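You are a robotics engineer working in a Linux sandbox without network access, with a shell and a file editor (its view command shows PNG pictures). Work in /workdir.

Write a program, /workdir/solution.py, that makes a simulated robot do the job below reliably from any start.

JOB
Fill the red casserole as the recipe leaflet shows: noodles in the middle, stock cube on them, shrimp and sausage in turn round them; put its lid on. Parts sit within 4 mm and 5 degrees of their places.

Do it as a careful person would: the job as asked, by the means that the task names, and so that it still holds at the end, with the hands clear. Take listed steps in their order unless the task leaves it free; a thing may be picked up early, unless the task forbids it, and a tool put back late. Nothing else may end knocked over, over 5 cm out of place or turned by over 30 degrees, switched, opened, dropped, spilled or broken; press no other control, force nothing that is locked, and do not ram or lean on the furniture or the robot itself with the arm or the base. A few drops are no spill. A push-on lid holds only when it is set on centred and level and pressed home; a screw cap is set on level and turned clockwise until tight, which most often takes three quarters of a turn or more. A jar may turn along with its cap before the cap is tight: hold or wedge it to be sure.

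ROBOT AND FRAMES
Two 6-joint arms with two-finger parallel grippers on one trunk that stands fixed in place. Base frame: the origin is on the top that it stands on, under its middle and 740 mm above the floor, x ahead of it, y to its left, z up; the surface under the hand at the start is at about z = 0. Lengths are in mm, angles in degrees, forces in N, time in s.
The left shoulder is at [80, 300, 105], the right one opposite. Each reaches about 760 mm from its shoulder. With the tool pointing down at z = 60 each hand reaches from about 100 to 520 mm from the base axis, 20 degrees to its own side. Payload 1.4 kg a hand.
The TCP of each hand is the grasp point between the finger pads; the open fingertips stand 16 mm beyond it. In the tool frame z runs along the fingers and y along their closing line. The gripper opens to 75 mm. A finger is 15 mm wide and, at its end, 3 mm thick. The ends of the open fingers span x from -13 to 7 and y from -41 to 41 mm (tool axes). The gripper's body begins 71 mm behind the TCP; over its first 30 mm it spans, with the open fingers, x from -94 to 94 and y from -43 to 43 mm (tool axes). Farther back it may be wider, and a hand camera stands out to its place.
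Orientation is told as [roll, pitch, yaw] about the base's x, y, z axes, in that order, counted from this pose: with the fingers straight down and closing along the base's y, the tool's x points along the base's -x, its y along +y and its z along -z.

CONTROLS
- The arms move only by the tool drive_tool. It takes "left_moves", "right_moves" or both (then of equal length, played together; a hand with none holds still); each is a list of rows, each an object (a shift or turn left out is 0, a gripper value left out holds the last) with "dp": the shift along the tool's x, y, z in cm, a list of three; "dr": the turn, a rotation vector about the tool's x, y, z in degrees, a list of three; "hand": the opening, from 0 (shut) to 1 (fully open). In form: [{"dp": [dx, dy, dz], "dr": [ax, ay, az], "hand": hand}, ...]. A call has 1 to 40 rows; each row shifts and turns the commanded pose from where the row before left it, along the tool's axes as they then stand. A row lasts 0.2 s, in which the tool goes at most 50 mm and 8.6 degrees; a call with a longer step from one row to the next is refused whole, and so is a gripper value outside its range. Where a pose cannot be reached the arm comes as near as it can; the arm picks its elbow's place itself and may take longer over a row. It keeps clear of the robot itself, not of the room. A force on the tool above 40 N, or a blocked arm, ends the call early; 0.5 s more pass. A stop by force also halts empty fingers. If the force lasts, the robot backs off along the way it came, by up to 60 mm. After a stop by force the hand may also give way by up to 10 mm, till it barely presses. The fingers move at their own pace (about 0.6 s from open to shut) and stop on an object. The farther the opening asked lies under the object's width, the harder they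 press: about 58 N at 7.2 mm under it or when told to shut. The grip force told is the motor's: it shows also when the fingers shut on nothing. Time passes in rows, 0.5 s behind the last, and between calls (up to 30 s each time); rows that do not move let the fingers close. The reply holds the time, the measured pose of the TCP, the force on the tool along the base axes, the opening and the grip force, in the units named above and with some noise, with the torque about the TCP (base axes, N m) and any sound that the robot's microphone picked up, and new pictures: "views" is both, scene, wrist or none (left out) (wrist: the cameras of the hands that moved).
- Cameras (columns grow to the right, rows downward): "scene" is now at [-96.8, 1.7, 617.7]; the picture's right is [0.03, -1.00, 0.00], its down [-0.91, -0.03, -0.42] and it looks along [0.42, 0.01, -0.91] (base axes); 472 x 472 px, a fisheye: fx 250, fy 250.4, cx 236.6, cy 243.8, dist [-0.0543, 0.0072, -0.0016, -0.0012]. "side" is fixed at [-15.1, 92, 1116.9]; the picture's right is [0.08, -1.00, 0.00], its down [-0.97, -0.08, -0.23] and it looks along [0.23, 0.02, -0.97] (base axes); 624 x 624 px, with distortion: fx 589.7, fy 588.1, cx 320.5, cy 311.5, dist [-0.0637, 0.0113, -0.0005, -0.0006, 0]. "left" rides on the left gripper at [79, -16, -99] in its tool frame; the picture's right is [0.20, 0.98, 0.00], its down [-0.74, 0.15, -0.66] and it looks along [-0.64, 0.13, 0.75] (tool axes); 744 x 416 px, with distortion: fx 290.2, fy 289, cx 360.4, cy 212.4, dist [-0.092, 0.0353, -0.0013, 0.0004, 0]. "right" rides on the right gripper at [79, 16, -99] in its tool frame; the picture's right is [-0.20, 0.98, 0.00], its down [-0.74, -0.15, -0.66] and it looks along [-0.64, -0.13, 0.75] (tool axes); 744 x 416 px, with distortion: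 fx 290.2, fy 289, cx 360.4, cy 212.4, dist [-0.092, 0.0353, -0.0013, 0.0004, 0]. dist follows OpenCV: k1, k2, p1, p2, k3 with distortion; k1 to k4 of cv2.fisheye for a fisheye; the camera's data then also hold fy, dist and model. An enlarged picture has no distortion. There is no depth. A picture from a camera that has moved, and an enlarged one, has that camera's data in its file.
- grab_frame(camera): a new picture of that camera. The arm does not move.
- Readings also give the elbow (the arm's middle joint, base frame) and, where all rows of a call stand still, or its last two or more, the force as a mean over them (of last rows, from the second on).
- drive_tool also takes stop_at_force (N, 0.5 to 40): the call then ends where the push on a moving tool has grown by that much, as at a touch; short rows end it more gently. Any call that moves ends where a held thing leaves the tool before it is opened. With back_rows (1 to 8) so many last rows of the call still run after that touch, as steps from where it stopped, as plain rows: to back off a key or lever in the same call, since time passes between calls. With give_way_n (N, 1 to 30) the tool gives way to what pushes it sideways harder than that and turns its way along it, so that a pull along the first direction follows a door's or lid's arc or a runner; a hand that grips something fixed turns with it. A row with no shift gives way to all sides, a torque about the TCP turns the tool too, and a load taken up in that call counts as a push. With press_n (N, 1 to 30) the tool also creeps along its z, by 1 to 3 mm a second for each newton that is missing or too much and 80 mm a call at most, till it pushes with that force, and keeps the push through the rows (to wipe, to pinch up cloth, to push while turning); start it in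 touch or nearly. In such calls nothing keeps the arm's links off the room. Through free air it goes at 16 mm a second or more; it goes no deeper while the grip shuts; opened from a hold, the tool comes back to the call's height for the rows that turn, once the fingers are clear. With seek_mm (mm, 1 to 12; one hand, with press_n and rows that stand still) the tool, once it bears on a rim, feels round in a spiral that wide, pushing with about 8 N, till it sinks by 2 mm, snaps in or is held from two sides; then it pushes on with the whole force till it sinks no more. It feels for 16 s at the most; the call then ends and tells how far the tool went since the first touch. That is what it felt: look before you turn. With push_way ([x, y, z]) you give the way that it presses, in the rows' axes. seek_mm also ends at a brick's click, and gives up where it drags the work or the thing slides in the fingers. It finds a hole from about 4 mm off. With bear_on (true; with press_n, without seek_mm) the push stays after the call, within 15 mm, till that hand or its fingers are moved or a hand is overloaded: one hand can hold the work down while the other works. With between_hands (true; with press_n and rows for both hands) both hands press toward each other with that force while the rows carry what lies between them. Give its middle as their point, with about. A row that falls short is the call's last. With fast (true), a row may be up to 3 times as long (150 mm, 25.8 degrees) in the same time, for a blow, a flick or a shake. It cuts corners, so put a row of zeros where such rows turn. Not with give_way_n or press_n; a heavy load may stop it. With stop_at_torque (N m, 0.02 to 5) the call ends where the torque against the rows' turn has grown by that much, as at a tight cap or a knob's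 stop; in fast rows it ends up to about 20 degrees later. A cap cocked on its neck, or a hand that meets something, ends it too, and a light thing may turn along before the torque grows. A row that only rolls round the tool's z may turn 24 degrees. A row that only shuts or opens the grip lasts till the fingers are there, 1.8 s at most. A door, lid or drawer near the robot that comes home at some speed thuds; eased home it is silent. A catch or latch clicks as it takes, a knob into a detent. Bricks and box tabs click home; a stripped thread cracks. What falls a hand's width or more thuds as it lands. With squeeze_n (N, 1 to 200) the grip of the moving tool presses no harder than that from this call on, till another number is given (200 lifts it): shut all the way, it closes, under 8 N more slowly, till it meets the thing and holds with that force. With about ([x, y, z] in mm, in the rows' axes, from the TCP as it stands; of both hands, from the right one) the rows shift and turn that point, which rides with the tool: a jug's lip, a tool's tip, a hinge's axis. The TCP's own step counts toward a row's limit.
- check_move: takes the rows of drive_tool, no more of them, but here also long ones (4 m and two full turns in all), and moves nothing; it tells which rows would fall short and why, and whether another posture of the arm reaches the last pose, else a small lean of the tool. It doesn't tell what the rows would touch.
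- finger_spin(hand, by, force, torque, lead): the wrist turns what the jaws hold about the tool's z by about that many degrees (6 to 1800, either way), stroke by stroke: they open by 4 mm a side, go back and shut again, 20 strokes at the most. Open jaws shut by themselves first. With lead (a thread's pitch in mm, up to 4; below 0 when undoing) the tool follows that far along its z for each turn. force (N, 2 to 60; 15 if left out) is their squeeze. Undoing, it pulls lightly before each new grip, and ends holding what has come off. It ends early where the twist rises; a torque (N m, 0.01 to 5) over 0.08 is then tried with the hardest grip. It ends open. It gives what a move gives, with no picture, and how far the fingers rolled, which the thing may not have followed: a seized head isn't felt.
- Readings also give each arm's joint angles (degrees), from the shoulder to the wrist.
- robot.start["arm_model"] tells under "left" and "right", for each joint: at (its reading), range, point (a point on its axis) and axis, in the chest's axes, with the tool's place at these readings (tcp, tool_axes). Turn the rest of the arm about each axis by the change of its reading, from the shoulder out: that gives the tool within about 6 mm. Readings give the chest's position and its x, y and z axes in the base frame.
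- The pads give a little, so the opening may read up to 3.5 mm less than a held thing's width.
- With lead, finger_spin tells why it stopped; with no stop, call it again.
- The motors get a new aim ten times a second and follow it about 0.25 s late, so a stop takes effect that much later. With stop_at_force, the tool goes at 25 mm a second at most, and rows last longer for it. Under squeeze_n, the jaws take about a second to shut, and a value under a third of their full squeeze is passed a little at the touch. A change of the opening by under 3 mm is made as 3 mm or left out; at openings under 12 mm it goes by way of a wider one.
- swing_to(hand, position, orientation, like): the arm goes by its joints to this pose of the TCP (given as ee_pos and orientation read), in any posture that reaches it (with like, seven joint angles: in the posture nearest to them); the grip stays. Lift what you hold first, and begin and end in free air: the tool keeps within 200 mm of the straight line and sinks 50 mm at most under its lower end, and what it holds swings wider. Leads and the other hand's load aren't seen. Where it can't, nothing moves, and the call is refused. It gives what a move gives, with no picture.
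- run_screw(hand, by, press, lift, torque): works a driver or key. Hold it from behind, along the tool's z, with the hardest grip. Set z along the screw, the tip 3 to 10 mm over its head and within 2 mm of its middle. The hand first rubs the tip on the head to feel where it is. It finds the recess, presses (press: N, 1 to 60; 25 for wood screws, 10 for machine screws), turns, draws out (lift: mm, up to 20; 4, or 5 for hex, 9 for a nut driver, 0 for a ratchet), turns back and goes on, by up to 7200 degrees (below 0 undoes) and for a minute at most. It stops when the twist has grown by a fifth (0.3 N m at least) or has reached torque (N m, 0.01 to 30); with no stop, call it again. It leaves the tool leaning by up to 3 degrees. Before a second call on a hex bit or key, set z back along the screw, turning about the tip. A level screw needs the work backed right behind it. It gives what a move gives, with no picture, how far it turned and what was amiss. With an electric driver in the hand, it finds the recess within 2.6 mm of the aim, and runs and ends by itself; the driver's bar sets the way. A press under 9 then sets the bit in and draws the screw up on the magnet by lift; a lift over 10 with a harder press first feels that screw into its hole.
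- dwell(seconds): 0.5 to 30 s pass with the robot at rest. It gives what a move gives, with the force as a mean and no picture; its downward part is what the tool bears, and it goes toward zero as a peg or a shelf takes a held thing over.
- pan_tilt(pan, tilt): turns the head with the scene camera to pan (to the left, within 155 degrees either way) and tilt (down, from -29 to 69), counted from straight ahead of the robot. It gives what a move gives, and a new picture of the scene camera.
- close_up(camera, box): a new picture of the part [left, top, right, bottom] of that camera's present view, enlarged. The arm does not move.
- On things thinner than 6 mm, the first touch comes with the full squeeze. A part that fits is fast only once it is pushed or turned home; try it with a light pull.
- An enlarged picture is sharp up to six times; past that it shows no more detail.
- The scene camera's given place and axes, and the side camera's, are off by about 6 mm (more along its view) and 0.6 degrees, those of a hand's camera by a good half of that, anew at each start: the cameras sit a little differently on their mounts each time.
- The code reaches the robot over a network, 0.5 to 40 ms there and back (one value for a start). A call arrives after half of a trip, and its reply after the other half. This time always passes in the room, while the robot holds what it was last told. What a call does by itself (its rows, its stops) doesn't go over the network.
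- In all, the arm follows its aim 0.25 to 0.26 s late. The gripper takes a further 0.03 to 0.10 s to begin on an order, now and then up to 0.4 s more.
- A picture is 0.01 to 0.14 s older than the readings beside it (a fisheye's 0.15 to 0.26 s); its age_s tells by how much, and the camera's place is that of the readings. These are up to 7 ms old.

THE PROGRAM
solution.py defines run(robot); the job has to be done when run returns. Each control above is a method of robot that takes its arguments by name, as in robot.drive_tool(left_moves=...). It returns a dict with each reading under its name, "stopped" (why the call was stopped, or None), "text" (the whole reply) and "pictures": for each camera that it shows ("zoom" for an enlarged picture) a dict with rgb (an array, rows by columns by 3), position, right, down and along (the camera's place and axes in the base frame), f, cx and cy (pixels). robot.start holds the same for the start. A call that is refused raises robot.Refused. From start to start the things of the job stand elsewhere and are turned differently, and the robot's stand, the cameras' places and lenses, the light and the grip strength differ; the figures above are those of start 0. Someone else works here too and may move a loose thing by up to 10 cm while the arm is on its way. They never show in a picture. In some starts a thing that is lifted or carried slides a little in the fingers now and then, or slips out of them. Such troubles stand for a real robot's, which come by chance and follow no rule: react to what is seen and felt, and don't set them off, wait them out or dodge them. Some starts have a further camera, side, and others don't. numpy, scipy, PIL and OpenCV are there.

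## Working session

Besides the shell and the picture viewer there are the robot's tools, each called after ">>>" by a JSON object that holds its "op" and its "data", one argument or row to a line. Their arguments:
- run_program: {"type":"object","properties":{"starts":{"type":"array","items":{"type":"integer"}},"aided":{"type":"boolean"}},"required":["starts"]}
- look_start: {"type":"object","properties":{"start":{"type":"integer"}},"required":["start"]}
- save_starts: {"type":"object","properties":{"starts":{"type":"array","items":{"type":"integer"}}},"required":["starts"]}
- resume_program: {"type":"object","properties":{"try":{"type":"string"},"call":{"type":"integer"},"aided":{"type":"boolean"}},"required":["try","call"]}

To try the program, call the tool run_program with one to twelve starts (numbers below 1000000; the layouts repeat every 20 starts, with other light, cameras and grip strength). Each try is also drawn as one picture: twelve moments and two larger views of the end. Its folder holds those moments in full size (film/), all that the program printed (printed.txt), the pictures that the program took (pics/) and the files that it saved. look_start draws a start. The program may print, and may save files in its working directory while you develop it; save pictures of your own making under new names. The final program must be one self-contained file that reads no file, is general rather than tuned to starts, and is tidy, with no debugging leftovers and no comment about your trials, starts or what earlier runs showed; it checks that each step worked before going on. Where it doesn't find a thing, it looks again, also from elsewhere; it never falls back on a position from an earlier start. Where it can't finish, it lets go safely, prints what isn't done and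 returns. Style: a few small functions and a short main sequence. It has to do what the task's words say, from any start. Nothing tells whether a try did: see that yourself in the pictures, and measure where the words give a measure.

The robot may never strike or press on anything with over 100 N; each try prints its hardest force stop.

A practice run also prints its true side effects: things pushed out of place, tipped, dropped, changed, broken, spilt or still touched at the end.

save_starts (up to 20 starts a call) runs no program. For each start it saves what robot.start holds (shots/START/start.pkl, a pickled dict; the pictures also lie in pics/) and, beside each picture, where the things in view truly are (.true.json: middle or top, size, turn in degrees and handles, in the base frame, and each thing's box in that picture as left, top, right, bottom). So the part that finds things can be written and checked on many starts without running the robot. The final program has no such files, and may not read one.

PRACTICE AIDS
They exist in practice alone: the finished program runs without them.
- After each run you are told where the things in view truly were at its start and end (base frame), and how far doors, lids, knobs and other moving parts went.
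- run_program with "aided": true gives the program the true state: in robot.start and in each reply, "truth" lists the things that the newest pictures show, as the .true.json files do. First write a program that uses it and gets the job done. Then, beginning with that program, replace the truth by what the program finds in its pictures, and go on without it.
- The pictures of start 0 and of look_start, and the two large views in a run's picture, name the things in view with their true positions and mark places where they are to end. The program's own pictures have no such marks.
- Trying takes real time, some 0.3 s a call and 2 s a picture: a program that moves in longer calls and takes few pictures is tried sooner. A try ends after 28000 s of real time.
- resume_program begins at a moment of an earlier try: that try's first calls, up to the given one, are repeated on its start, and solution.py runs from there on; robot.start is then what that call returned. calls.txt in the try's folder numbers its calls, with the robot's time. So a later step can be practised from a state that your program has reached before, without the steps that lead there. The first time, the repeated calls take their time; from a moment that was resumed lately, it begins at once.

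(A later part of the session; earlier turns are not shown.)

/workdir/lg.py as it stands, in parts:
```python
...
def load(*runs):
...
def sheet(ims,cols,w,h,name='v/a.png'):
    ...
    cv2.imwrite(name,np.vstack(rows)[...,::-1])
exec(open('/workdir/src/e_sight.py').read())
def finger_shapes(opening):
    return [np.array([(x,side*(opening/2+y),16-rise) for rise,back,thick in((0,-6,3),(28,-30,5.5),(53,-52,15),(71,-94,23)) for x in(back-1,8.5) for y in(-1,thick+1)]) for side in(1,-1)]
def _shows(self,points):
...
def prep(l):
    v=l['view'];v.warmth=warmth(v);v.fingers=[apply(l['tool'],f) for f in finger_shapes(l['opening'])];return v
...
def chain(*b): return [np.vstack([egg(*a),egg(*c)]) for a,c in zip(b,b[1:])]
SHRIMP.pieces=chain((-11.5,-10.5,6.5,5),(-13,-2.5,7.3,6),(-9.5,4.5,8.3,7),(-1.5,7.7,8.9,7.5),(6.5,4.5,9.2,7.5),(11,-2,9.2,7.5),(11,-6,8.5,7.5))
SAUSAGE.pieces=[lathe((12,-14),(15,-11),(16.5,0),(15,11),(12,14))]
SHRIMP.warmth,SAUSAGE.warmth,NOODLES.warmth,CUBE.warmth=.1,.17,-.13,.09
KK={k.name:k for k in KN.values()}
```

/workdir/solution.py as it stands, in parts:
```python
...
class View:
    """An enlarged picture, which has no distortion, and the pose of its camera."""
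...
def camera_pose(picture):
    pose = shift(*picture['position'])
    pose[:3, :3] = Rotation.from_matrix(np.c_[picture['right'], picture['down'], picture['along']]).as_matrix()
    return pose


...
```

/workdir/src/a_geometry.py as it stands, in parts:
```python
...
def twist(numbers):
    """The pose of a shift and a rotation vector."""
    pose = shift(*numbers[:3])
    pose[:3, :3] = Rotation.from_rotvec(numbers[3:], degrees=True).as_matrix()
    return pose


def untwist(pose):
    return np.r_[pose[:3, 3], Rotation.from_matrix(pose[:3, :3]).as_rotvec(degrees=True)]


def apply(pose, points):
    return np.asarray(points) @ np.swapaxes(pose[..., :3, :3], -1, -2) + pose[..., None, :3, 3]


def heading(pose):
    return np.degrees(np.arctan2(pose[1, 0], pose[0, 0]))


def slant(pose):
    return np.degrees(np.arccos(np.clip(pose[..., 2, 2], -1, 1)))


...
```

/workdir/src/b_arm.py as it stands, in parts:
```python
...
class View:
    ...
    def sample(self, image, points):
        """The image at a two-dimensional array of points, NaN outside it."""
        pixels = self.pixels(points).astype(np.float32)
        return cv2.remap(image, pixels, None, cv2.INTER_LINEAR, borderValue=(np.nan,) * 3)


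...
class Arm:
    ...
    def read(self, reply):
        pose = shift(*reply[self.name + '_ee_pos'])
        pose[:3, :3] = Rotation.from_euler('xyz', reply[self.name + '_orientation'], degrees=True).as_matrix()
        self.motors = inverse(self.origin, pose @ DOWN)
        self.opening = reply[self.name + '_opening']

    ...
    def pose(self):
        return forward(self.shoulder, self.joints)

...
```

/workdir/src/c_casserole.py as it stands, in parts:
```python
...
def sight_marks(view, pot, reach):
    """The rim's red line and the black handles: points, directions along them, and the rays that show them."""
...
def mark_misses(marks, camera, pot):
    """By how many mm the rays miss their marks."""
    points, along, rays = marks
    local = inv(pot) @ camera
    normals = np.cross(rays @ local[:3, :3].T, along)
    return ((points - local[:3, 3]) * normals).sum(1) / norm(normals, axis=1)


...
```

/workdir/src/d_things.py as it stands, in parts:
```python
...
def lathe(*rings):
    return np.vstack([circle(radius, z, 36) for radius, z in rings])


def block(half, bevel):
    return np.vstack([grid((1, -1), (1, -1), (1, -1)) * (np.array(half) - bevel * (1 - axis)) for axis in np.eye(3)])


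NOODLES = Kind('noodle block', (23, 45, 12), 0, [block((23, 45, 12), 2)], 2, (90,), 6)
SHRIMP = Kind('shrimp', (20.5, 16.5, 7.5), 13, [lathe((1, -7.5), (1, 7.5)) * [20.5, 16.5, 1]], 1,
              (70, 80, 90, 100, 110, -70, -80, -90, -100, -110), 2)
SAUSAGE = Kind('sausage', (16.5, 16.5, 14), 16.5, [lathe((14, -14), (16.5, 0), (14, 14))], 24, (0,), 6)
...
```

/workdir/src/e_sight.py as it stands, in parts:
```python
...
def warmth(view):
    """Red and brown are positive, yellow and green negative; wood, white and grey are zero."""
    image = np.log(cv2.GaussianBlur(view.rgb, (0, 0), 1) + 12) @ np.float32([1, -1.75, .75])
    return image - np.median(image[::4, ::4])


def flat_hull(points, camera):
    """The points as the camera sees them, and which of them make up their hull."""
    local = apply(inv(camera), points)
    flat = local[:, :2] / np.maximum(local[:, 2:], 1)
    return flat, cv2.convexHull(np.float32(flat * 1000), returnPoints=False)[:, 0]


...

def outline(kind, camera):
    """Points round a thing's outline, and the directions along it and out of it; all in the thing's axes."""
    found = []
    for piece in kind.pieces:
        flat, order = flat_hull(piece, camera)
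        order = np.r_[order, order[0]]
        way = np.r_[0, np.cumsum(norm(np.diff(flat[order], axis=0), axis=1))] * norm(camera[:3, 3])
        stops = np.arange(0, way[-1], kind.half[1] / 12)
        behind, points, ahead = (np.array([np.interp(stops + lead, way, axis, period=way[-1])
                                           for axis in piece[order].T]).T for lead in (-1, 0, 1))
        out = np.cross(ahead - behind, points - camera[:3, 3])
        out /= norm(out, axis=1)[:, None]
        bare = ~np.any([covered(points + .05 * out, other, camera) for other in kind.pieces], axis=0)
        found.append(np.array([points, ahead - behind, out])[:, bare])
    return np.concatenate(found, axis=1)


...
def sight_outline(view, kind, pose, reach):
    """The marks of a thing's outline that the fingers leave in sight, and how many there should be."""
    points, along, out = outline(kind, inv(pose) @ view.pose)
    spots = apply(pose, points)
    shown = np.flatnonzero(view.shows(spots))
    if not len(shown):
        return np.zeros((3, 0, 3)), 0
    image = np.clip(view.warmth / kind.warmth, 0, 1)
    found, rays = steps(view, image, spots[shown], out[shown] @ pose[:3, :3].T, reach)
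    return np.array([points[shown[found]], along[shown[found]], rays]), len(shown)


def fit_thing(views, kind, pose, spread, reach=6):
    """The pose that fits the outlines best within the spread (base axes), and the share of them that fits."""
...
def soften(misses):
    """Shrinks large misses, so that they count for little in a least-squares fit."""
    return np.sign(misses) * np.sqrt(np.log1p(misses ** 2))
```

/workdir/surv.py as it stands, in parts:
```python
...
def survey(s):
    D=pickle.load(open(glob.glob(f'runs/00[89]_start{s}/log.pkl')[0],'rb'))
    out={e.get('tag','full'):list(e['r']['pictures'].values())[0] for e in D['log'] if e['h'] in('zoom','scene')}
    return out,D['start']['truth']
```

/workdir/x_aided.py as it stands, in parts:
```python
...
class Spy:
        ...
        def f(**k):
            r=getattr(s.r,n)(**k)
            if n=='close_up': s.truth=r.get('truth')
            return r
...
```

View /workdir/v/a.png

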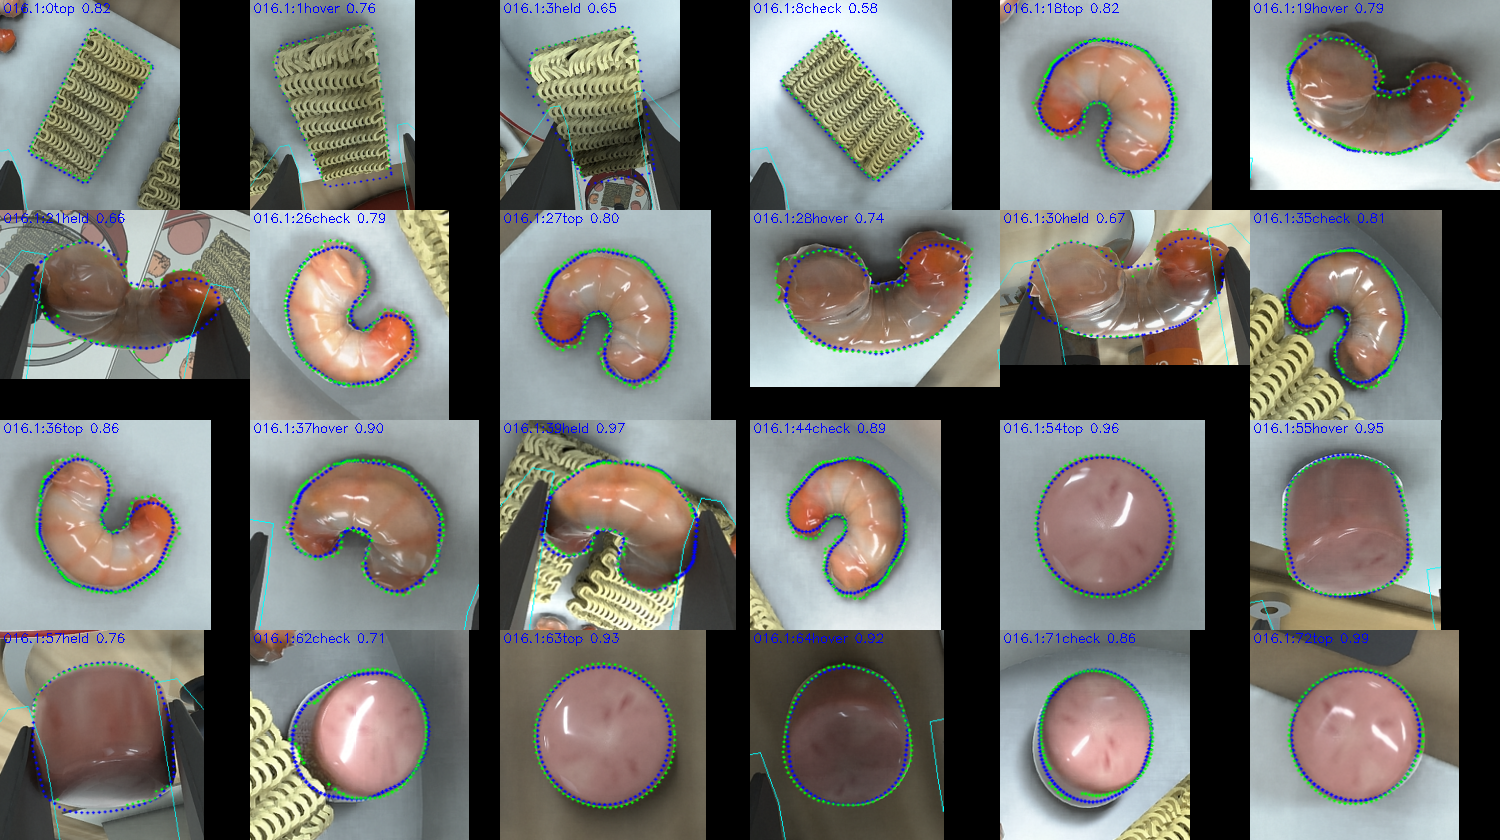

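```bash
cd /workdir; python3 - <<'E'
s=open('lg.py').read()
s=s.replace("for x in(back-1,8.5) for y in(-1,thick+1)","for x in(back-2,10) for y in(-2.5,thick+3)").replace("((0,-6,3),(28","((-2,-6,3),(28")
open('lg.py','w').write(s)
s=open('src/e_sight.py').read()
s=s.replace("shown = np.flatnonzero(view.shows(spots))","shown = np.flatnonzero(view.shows(spots) & (spots[:, 2] > pose[2, 3] - kind.matt))")
open('src/e_sight.py','w').write(s)
E
echo "SHRIMP.matt,SAUSAGE.matt,NOODLES.matt,CUBE.matt=99,3,99,99" >> lg.py
cat > t4.py <<'E'
from lg import *
from scipy.spatial import cKDTree
L=load('016_start1','016_start2','014_start1')
def fitshape(k,make,x0,sig):
    S=[l for l in L if l['kind']==k.name and l['tag'] in('top','hover','check','shut') and 'P' in l and l['tilt']<3 and norm(l['P'][:3,3]-l['at'])<15]
    x=np.array(x0,float)
    for it in range(3):
        k.pieces=make(x);obs=[];E=[]
        for l in S:
            v=prep(l);P,q=fit_thing([v],k,l['P'],np.array([1,1,.6,.3,.3,1.]),4);m,n=sight_outline(v,k,P,2.5)
            if q<.45: continue
            cam=inv(P)@v.pose;obs.append((cam,m[2][:,:2]*norm(cam[:3,3])));E.append(np.r_[untwist(inv(l['P'])@P)[[0,1,2,5]],q])
        def res(x):
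            k.pieces=make(x);r=[]
            for cam,o in obs:
                p,a,out=outline(k,cam);d=norm(cam[:3,3]);f=flat_hull(p,cam)[0]*d;nn=flat_hull(p+.3*out,cam)[0]*d-f;nn/=norm(nn,axis=1)[:,None]
                i=cKDTree(f).query(o)[1];r.append(((o-f[i])*nn[i]).sum(1))
            return np.r_[np.concatenate(r),(x-x0)/sig]
        r=least_squares(res,x,loss='soft_l1',f_scale=.5,diff_step=None,jac=lambda x:np.array([(res(x+.15*e)-res(x-.15*e))/.3 for e in np.eye(len(x))]).T,max_nfev=3);x=r.x
        print(k.name,len(obs),'rms',np.round(np.sqrt(np.mean(r.fun**2)),2),'pose mean',np.mean(E,0).round(2).tolist(),'sd',np.std(E,0).round(2).tolist())
    print(x.round(1).tolist())
fitshape(NOODLES,lambda x:[block(x[:3],x[3])],[23,45,12,2],1.)
fitshape(SAUSAGE,lambda x:[lathe((x[0],-x[4]),(x[1],-x[5]),(x[2],-5),(x[3],0),(x[2],5),(x[1],x[5]),(x[0],x[4]))],[12,15,16.2,16.5,14,11],1.)
x0=np.ravel([(-11.5,-10.5,6.5,5,0),(-13,-2.5,7.3,6,0),(-9.5,4.5,8.3,7,0),(-1.5,7.7,8.9,7.5,0),(6.5,4.5,9.2,7.5,0),(11,-2,9.2,7.5,0),(11,-6,8.5,7.5,0)])
fitshape(SHRIMP,lambda x:chain(*x.reshape(-1,5)),x0,.7)
E
time python3 t4.py
```

```text
noodle block 15 rms 0.85 pose mean [1.0, -0.11, -0.17, 0.02, 0.67] sd [0.83, 1.04, 0.2, 0.17, 0.08]
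noodle block 20 rms 0.8 pose mean [1.0, 0.07, -0.07, 0.07, 0.83] sd [0.75, 0.73, 0.13, 0.23, 0.13]
noodle block 20 rms 0.71 pose mean [1.07, 0.11, 0.03, 0.12, 0.91] sd [0.76, 0.62, 0.18, 0.26, 0.07]
[22.8, 44.2, 8.9, 2.7]
sausage 10 rms 0.6 pose mean [-0.6, 0.12, 0.29, 0.0, 0.85] sd [1.37, 0.92, 0.24, 0.0, 0.15]
sausage 10 rms 0.49 pose mean [-0.71, 0.22, 0.2, 0.0, 0.91] sd [1.49, 0.91, 0.24, 0.01, 0.14]
sausage 10 rms 0.47 pose mean [-0.75, 0.25, 0.14, 0.0, 0.92] sd [1.47, 0.88, 0.23, 0.01, 0.14]
[13.8, 15.8, 16.8, 16.5, 13.6, 10.4]
shrimp 18 rms 0.64 pose mean [-0.09, 0.82, 0.37, 0.01, 0.8] sd [0.65, 0.63, 0.29, 0.12, 0.11]
shrimp 19 rms 0.5 pose mean [-0.05, 0.81, 0.03, -0.05, 0.92] sd [0.81, 0.66, 0.45, 0.17, 0.12]
shrimp 20 rms 0.5 pose mean [-0.05, 0.71, 0.11, -0.0, 0.93] sd [0.81, 0.66, 0.42, 0.12, 0.14]
[-11.5, -10.6, 7.7, 5.7, -2.1, -14.4, -2.5, 7.1, 5.1, 0.0, -9.4, 4.8, 8.7, 7.2, 0.5, -1.6, 8.0, 8.9, 7.2, 0.3, 7.0, 4.6, 9.7, 8.7, -0.0, 12.1, -3.5, 9.3, 6.3, -0.8, 11.1, -5.0, 10.0, 6.0, 1.0]
real	0m50.824s
user	0m50.814s
sys	0m0.684s
```

```bash
cd /workdir; cat > t5.py <<'E'
from lg import *
L=load('016_start1','016_start2','014_start1');ims=[]
X,Y=np.meshgrid(np.arange(-30,30,1/4),np.arange(55,-55,-1/4))
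for l in L:
    if l['kind']=='noodle block' and l['tag'] in('top',):
        v=l['view'];im=v.sample(v.rgb,apply(l['P'],np.dstack([X,Y,0*X+4])))
        im=np.ascontiguousarray(np.nan_to_num(im).astype(np.uint8))
        cv2.rectangle(im,(120-92,220-180),(120+92,220+180),(255,0,0),1)
        d=(inv(l['P'])@v.pose)[:3,3]
        ims.append((l['id']+' '+str(d.round()),im))
sheet(ims[:5],5,240,440)
E
python3 t5.py
```

```text
(no output)
```

View /workdir/v/a.png

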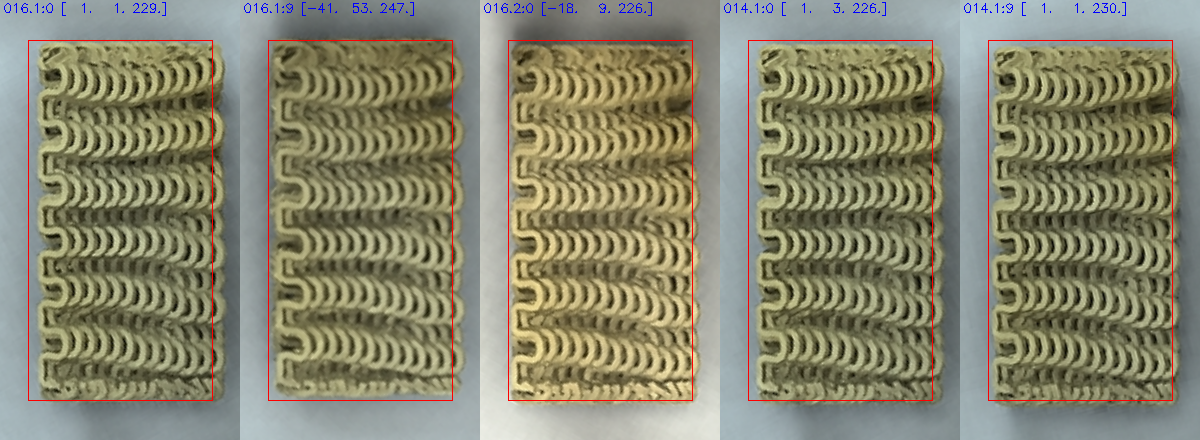

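```bash
cd /workdir; python3 - <<'E'
s=open('lg.py').read()
a=s.index("SHRIMP.pieces=");b=s.index("SHRIMP.warmth")
s=s[:a]+"""SHRIMP.pieces=chain((-11.5,-9.9,7.6,5.7,-1.8),(-14.2,-1.8,7.2,5.3,-.3),(-9.4,5.5,8.7,7.2,.3),(-1.6,8.7,8.9,7.3,.3),(7,5.3,9.7,8.2,0),(11.5,-4,9.8,7,0))
SAUSAGE.pieces=[lathe((13.8,-13.6),(15.8,-10.4),(16.7,-4),(16.7,4),(15.8,10.4),(13.8,13.6))]
NOODLES.pieces=[block((22.8,44.3,9.3),2.6)]
"""+s[b:]
open('lg.py','w').write(s)
E
cat > t6.py <<'E'
from lg import *
for run in('016_start1','016_start2','014_start1'):
  L=load(run);pot0=pickle.load(open(f'runs/{run}/log.pkl','rb'))['pot']
  for i,l in enumerate(L):
    if l['tag']=='top' and i+8<len(L) and L[i+3]['opening']>25:
        k=KK[l['kind']];top,hov,shut,held,ring,ringlow,low,pot,chk=L[i:i+9]
        e=lambda P,l:np.r_[(P-l['P'])[:3,3],heading(P@inv(l['P']))*(k is not SAUSAGE)]
        P1,q1=fit_thing([prep(top)],k,top['P']@twist([2,-2,0,0,0,3]),np.array([5,5,.3,.3,.3,8.]))
        P2,q2=fit_thing([prep(hov)],k,P1,np.array([1.5,1.5,1,.3,.3,2.]))
        H0=inv(shut['tool'])@P2
        P3,q3=fit_thing([prep(held)],k,held['tool']@H0,np.array([2,2,1.5,3,3,3.]))
        H=inv(held['tool'])@P3
        P4,q4=fit_thing([prep(low)],k,low['tool']@H,np.array([2,2,.7,1,1,3.]))
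        P5,q5=fit_thing([prep(chk)],k,chk['P']@twist([2,-2,0,0,0,3]),np.array([5,5,.3,.3,.3,8.]))
        out=[]
        for r in(ring,ringlow,pot):
            v=prep(r);p=pot0
            for reach in(6,3):
                m=sight_marks(v,p,reach);m=m[:,v.shows(apply(p,m[0]))];sp=np.array([2,2,1,.3,.3,.3])
                x=least_squares(lambda x:np.r_[soften(mark_misses(m,v.pose,pot0@twist(x))/.5)/2,x/sp],np.zeros(6)).x;p=pot0@twist(x)
            out.append(pot0@inv(p))
        print(k.name[:7],l['arm'][0],'top',e(P1,top),'hov',e(P2,hov),'%.2f %.2f %.2f %.2f %.2f'%(q1,q2,q3,q4,q5),'tiltH',slant(P3).round(),held['tilt'])
        print('     placed: H0',e(low['tool']@H0,low),'H',e(low['tool']@H,low),'H+ring',e(out[0]@low['tool']@H,low),'low',e(P4,low),'low+ring',e(out[1]@P4,low),'| chk',e(P5,chk),'+ring',e(out[2]@P5,chk))
E
python3 t6.py
```

```text
noodle  r top [ 2.7 -0.4  0.   0.3] hov [2.6 0.3 0.2 0.3] 1.00 0.92 0.90 0.90 0.96 tiltH 1.0 1
     placed: H0 [ 1.2  0.2 -0.7  0.9] H [ 1.9  0.3 -1.5  1.4] H+ring [ 1.3  0.2 -1.6  1.4] low [ 2.   0.3 -1.6  1.7] low+ring [ 1.  -0.1 -2.3  1.7] | chk [-0.3 -0.4 -0.   0.4] +ring [ 0.2 -0.2 -0.4  0.4]
noodle  l top [ 1.6  1.1 -0.   0.4] hov [ 1.2  0.6 -0.2  0.6] 0.96 0.96 0.85 0.80 0.96 tiltH 0.0 1
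     placed: H0 [0.9 0.6 0.6 0. ] H [ 1.1  0.3 -0.3 -0.8] H+ring [ 1.2  0.9 -0.4 -0.8] low [ 0.9  0.3 -0.5 -0.6] low+ring [ 0.2  0.3 -1.2 -0.6] | chk [ 0.1  0.6 -0.  -0.3] +ring [ 0.5  0.2  0.1 -0.5]Traceback (most recent call last):
  File "/workdir/t6.py", line 19, in <module>
    m=sight_marks(v,p,reach);m=m[:,v.shows(apply(p,m[0]))];sp=np.array([2,2,1,.3,.3,.3])
                                   ~~~~~~~^^^^^^^^^^^^^^^
  File "/workdir/lg.py", line 35, in _shows
    for f in self.fingers: ok&=~covered(points,f,self.pose)
                                ~~~~~~~^^^^^^^^^^^^^^^^^^^^
  File "<string>", line 22, in covered
  File "<string>", line 15, in flat_hull
TypeError: 'NoneType' object is not subscriptable
```

```bash
cd /workdir; python3 - <<'E'
s=open('src/e_sight.py').read()
a=s.index("def flat_hull");b=s.index("def outline")
s=s[:a]+'''def flatten(points, camera):
    local = apply(inv(camera), points)
    return local[:, :2] / np.maximum(local[:, 2:], 1)


def hull_order(flat):
    return cv2.convexHull(np.float32(flat * 1000), returnPoints=False)[:, 0]


def covered(points, shape, camera):
    """Which points appear within the hull of the shape."""
    corners = flatten(shape, camera)
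    corners = corners[hull_order(corners)]
    sides, offsets = np.roll(corners, -1, 0) - corners, flatten(points, camera)[:, None] - corners
    return (sides[:, 0] * offsets[..., 1] - sides[:, 1] * offsets[..., 0] > 0).all(1)


'''+s[b:]
s=s.replace("""        flat, order = flat_hull(piece, camera)
        order = np.r_[order, order[0]]
""","""        flat = flatten(piece, camera)
        order = hull_order(flat)
        order = np.r_[order, order[0]]
""")
open('src/e_sight.py','w').write(s)
E
python3 t6.py
```

```text
noodle  r top [ 2.7 -0.4  0.   0.3] hov [2.6 0.3 0.2 0.3] 1.00 0.92 0.90 0.90 0.96 tiltH 1.0 1
     placed: H0 [ 1.2  0.2 -0.7  0.9] H [ 1.9  0.3 -1.5  1.4] H+ring [ 1.3  0.2 -1.6  1.4] low [ 2.   0.3 -1.6  1.7] low+ring [ 1.  -0.1 -2.3  1.7] | chk [-0.3 -0.4 -0.   0.4] +ring [ 0.2 -0.2 -0.4  0.4]
noodle  l top [ 1.6  1.1 -0.   0.4] hov [ 1.2  0.6 -0.2  0.6] 0.96 0.96 0.85 0.80 0.96 tiltH 0.0 1
     placed: H0 [0.9 0.6 0.6 0. ] H [ 1.1  0.3 -0.3 -0.8] H+ring [ 1.2  0.9 -0.4 -0.8] low [ 0.9  0.3 -0.5 -0.6] low+ring [ 0.2  0.3 -1.2 -0.6] | chk [ 0.1  0.6 -0.  -0.3] +ring [ 0.5  0.2  0.1 -0.5]
shrimp l top [-0.  -0.3  0.  -0.2] hov [ 0.3 -0.3 -0.1  0.7] 0.99 0.94 0.67 0.16 0.97 tiltH 1.0 1
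     placed: H0 [ 1.5 -0.7 -1.   1. ] H [ 0.9 -0.  -0.9  1. ] H+ring [ 1.   0.3 -1.1  0.9] low [ 1.   1.7 -0.7  0.5] low+ring [ 1.   1.7 -0.7  0.5] | chk [-0.8  0.3  0.   0.5] +ring [-0.6 -0.5 -0.   0.2]
shrimp r top [ 1.4 -0.7  0.1  0.1] hov [ 1.5 -0.1  1.1  0.5] 0.99 0.95 0.76 0.00 0.96 tiltH 1.0 1
     placed: H0 [-3.  -0.2  0.  -0.5] H [-0.7  0.2  0.2  0. ] H+ring [0.4 0.3 0.1 0. ] low [-0.7  0.2  0.2  0. ] low+ring [-0.7  0.2  0.2  0. ] | chk [ 0.7 -0.9 -0.   1.2] +ring [ 0.4 -0.6 -0.   1.2]
shrimp l top [ 0.6  1.6  0.  -0.7] hov [-0.1  0.5  0.6 -1.3] 0.99 0.98 0.96 0.11 0.99 tiltH 1.0 1
     placed: H0 [ 1.3  0.4  1.2 -1.4] H [ 0.7  0.6  0.7 -2.3] H+ring [ 0.3  1.2  0.6 -2.3] low [ 1.1  0.3  0.7 -2.6] low+ring [ 0.1  0.   0.  -2.7] | chk [ 1.   1.3  0.  -0.2] +ring [ 0.9  1.  -0.3 -0.4]
sausage r top [ 2.9 -1.7  0.   0. ] hov [ 4.  -0.8  0.2  0. ] 1.00 0.96 0.40 0.00 1.00 tiltH 0.0 1
     placed: H0 [-0.7  1.  -1.9  0. ] H [-0.7  1.1 -1.9  0. ] H+ring [ 0.9  1.4 -2.   0. ] low [-0.7  1.1 -1.9  0. ] low+ring [-0.7  1.1 -1.9  0. ] | chk [ 1.  -0.1  0.   0. ] +ring [0.8 0.2 0.1 0. ]
sausage r top [ 3.5 -0.7  0.   0. ] hov [2.8 0.3 0.6 0. ] 1.00 1.00 0.23 0.47 1.00 tiltH 8.0 8
     placed: H0 [ 0.6 -2.4 -0.9  0. ] H [ 1.3 -2.6 -0.5  0. ] H+ring [ 1.4 -2.  -0.3  0. ] low [-2.3 -1.8 -0.9  0. ] low+ring [-2.5 -1.3 -0.6  0. ] | chk [-1.1 -0.1 -0.   0. ] +ring [ 0.1  0.3 -0.3  0. ]
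noodle  l top [ 0.8 -0.7  0.   0. ] hov [ 1.1 -0.8 -0.1  0.3] 0.99 0.92 0.90 0.90 0.92 tiltH 1.0 1
     placed: H0 [-0.  -0.4 -0.1  0.5] H [ 0.9  0.2 -0.8 -0.8] H+ring [ 1.2 -0.6 -0.8 -0.8] low [ 0.9  0.2 -0.9 -0.8] low+ring [ 0.1  0.1 -1.3 -0.8] | chk [ 0.1 -0.6 -0.   0.3] +ring [-0.2 -0.2 -0.2  0. ]
shrimp l top [-0.2 -1.1  0.1 -0.1] hov [ 0.7 -0.   0.5  0.5] 0.98 0.94 0.69 0.44 0.99 tiltH 1.0 1
     placed: H0 [-0.3  2.1 -1.   1.2] H [-0.5  1.9 -1.2  1.2] H+ring [-0.5  0.8 -1.2  1.1] low [-1.5  1.7 -1.9  0.6] low+ring [-1.5  1.7 -1.9  0.6] | chk [-1.   0.4 -0.  -0.3] +ring [-1.2  0.1 -0.3 -0.5]
noodle  r top [ 2.4 -1.   0.   0.1] hov [ 2.8  0.2  0.3 -0. ] 1.00 0.96 0.93 0.93 0.95 tiltH 1.0 1
     placed: H0 [-0.1 -0.6 -1.2 -0.1] H [ 1.2  0.2 -1.7  0.5] H+ring [ 0.7  0.2 -1.7  0.5] low [ 1.4  0.3 -1.8  1. ] low+ring [ 0.8 -0.5 -2.1  1. ] | chk [-0.1 -0.8 -0.  -0.1] +ring [ 0.6 -0.3 -0.1 -0. ]
noodle  r top [ 1.4 -1.3  0.   0.1] hov [1.  0.4 0.2 0.3] 1.00 0.92 0.81 0.81 0.81 tiltH 7.0 7
     placed: H0 [ 0.8  3.1 -1.   0.2] H [ 0.6  0.3 -1.2  0.8] H+ring [ 0.1  0.4 -0.9  0.8] low [ 0.6  0.1 -1.3  1.1] low+ring [ 0.9  0.2 -1.1  1.1] | chk [-0.6 -0.7 -0.  -0. ] +ring [-0.2 -0.1  0.2  0. ]
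```

```bash
cd /workdir; cat surv.py; cat > t7.py <<'E'
from lg import *
from surv import survey
ims=[]
for s in (22,39):
    S=survey(s);print({k:(v['rgb'].shape,round(v['f'])) for k,v in S.items() if isinstance(v,dict) and 'rgb' in v} if isinstance(S,dict) else type(S))
E
python3 t7.py
```

```text
import pickle,glob,numpy as np
def survey(s):
    D=pickle.load(open(glob.glob(f'runs/00[89]_start{s}/log.pkl')[0],'rb'))
    out={e.get('tag','full'):list(e['r']['pictures'].values())[0] for e in D['log'] if e['h'] in('zoom','scene')}
    return out,D['start']['truth']
<class 'tuple'>
<class 'tuple'>
```

```bash
cd /workdir; cat > t7.py <<'E'
from lg import *
from surv import survey
ims=[]
for s in (22,39):
    S,T=survey(s);print({k:(v['rgb'].shape,round(v['f'])) for k,v in S.items()})
    for k in('all','near','far'):
        v=View(S[k],camera_pose(S[k]));ims+=[(f'{s}{k}',v.rgb),('',128+500*warmth(v))]
sheet(ims,4,380,380)
print(S['all']['position'])
E
python3 t7.py; grep -n "close_up" runs/009_start39/solution.py 2>/dev/null | head; ls runs/009_start39
```

```text
{'full': ((472, 472, 3), 250), 'all': ((472, 472, 3), 270), 'pot': ((472, 472, 3), 926), 'near': ((472, 472, 3), 899), 'far': ((472, 472, 3), 1076), 'lid': ((472, 472, 3), 937)}
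{'full': ((472, 472, 3), 250), 'all': ((472, 472, 3), 270), 'pot': ((472, 472, 3), 838), 'near': ((472, 472, 3), 797), 'far': ((472, 472, 3), 1016), 'lid': ((472, 472, 3), 834)}
[-84.5  -0.1 629.8]
80:        r=s.robot.close_up(camera=cam,box=box);s.log.append(dict(h='zoom',cam=cam,tag=tag,r=r,prev=[e for e in s.log if e['h'] in SIDE][-1]));return r
calls.txt
film
film.png
log.pkl
pics
printed.txt
solution.py
```

View /workdir/v/a.png

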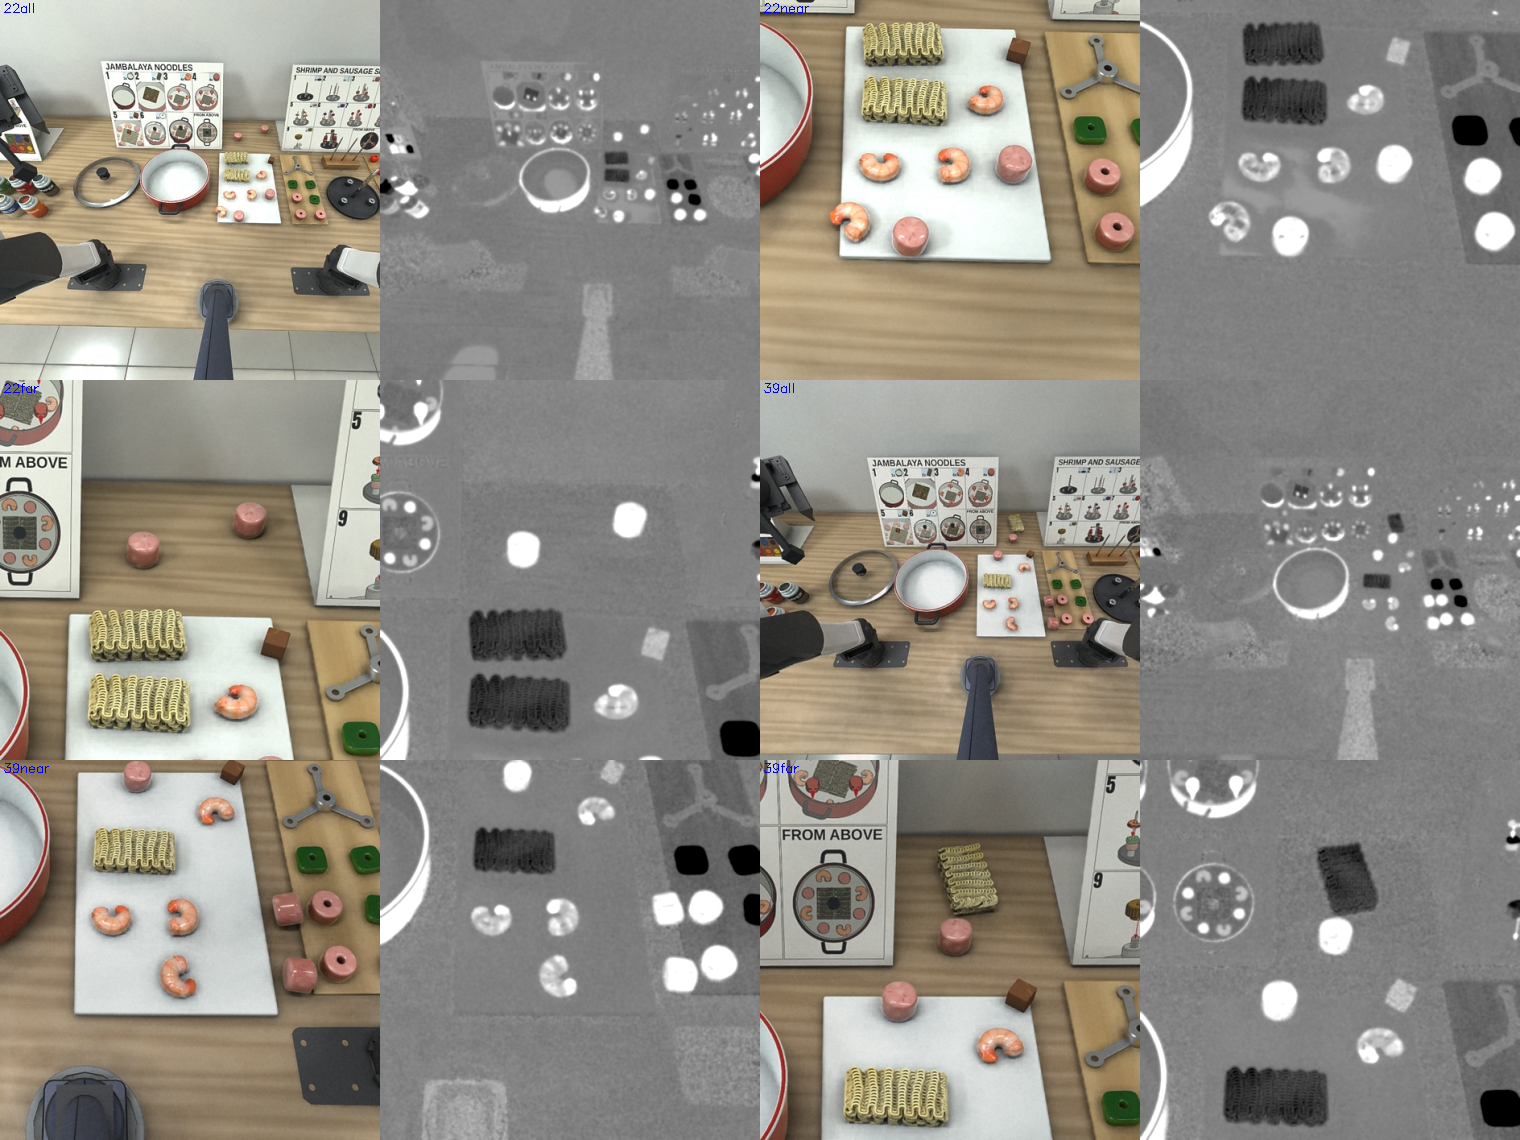

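```bash
cd /workdir; cat > t8.py <<'E'
from lg import *
from surv import survey
ims=[]
for s in (22,26,29,39):
    S,T=survey(s);v=View(S['lid'],camera_pose(S['lid']));ims+=[(f'{s}',v.rgb)]
    print([ (t['centre'],t['size'],t.get('handles')) for t in T if 'lid' in t['name']])
sheet(ims,4,380,380)
E
python3 t8.py
```

```text
[([382.0, 401.0, 29.0], [226.0, 226.0, 58.0], [[382.0, 401.0, 52.0]])]
[([410.0, 193.0, 29.0], [226.0, 226.0, 58.0], [[410.0, 193.0, 52.0]])]
[([352.0, 508.0, 29.0], [226.0, 226.0, 58.0], [[352.0, 508.0, 52.0]])]
[([316.0, 398.0, 29.0], [226.0, 226.0, 58.0], [[316.0, 398.0, 52.0]])]
```

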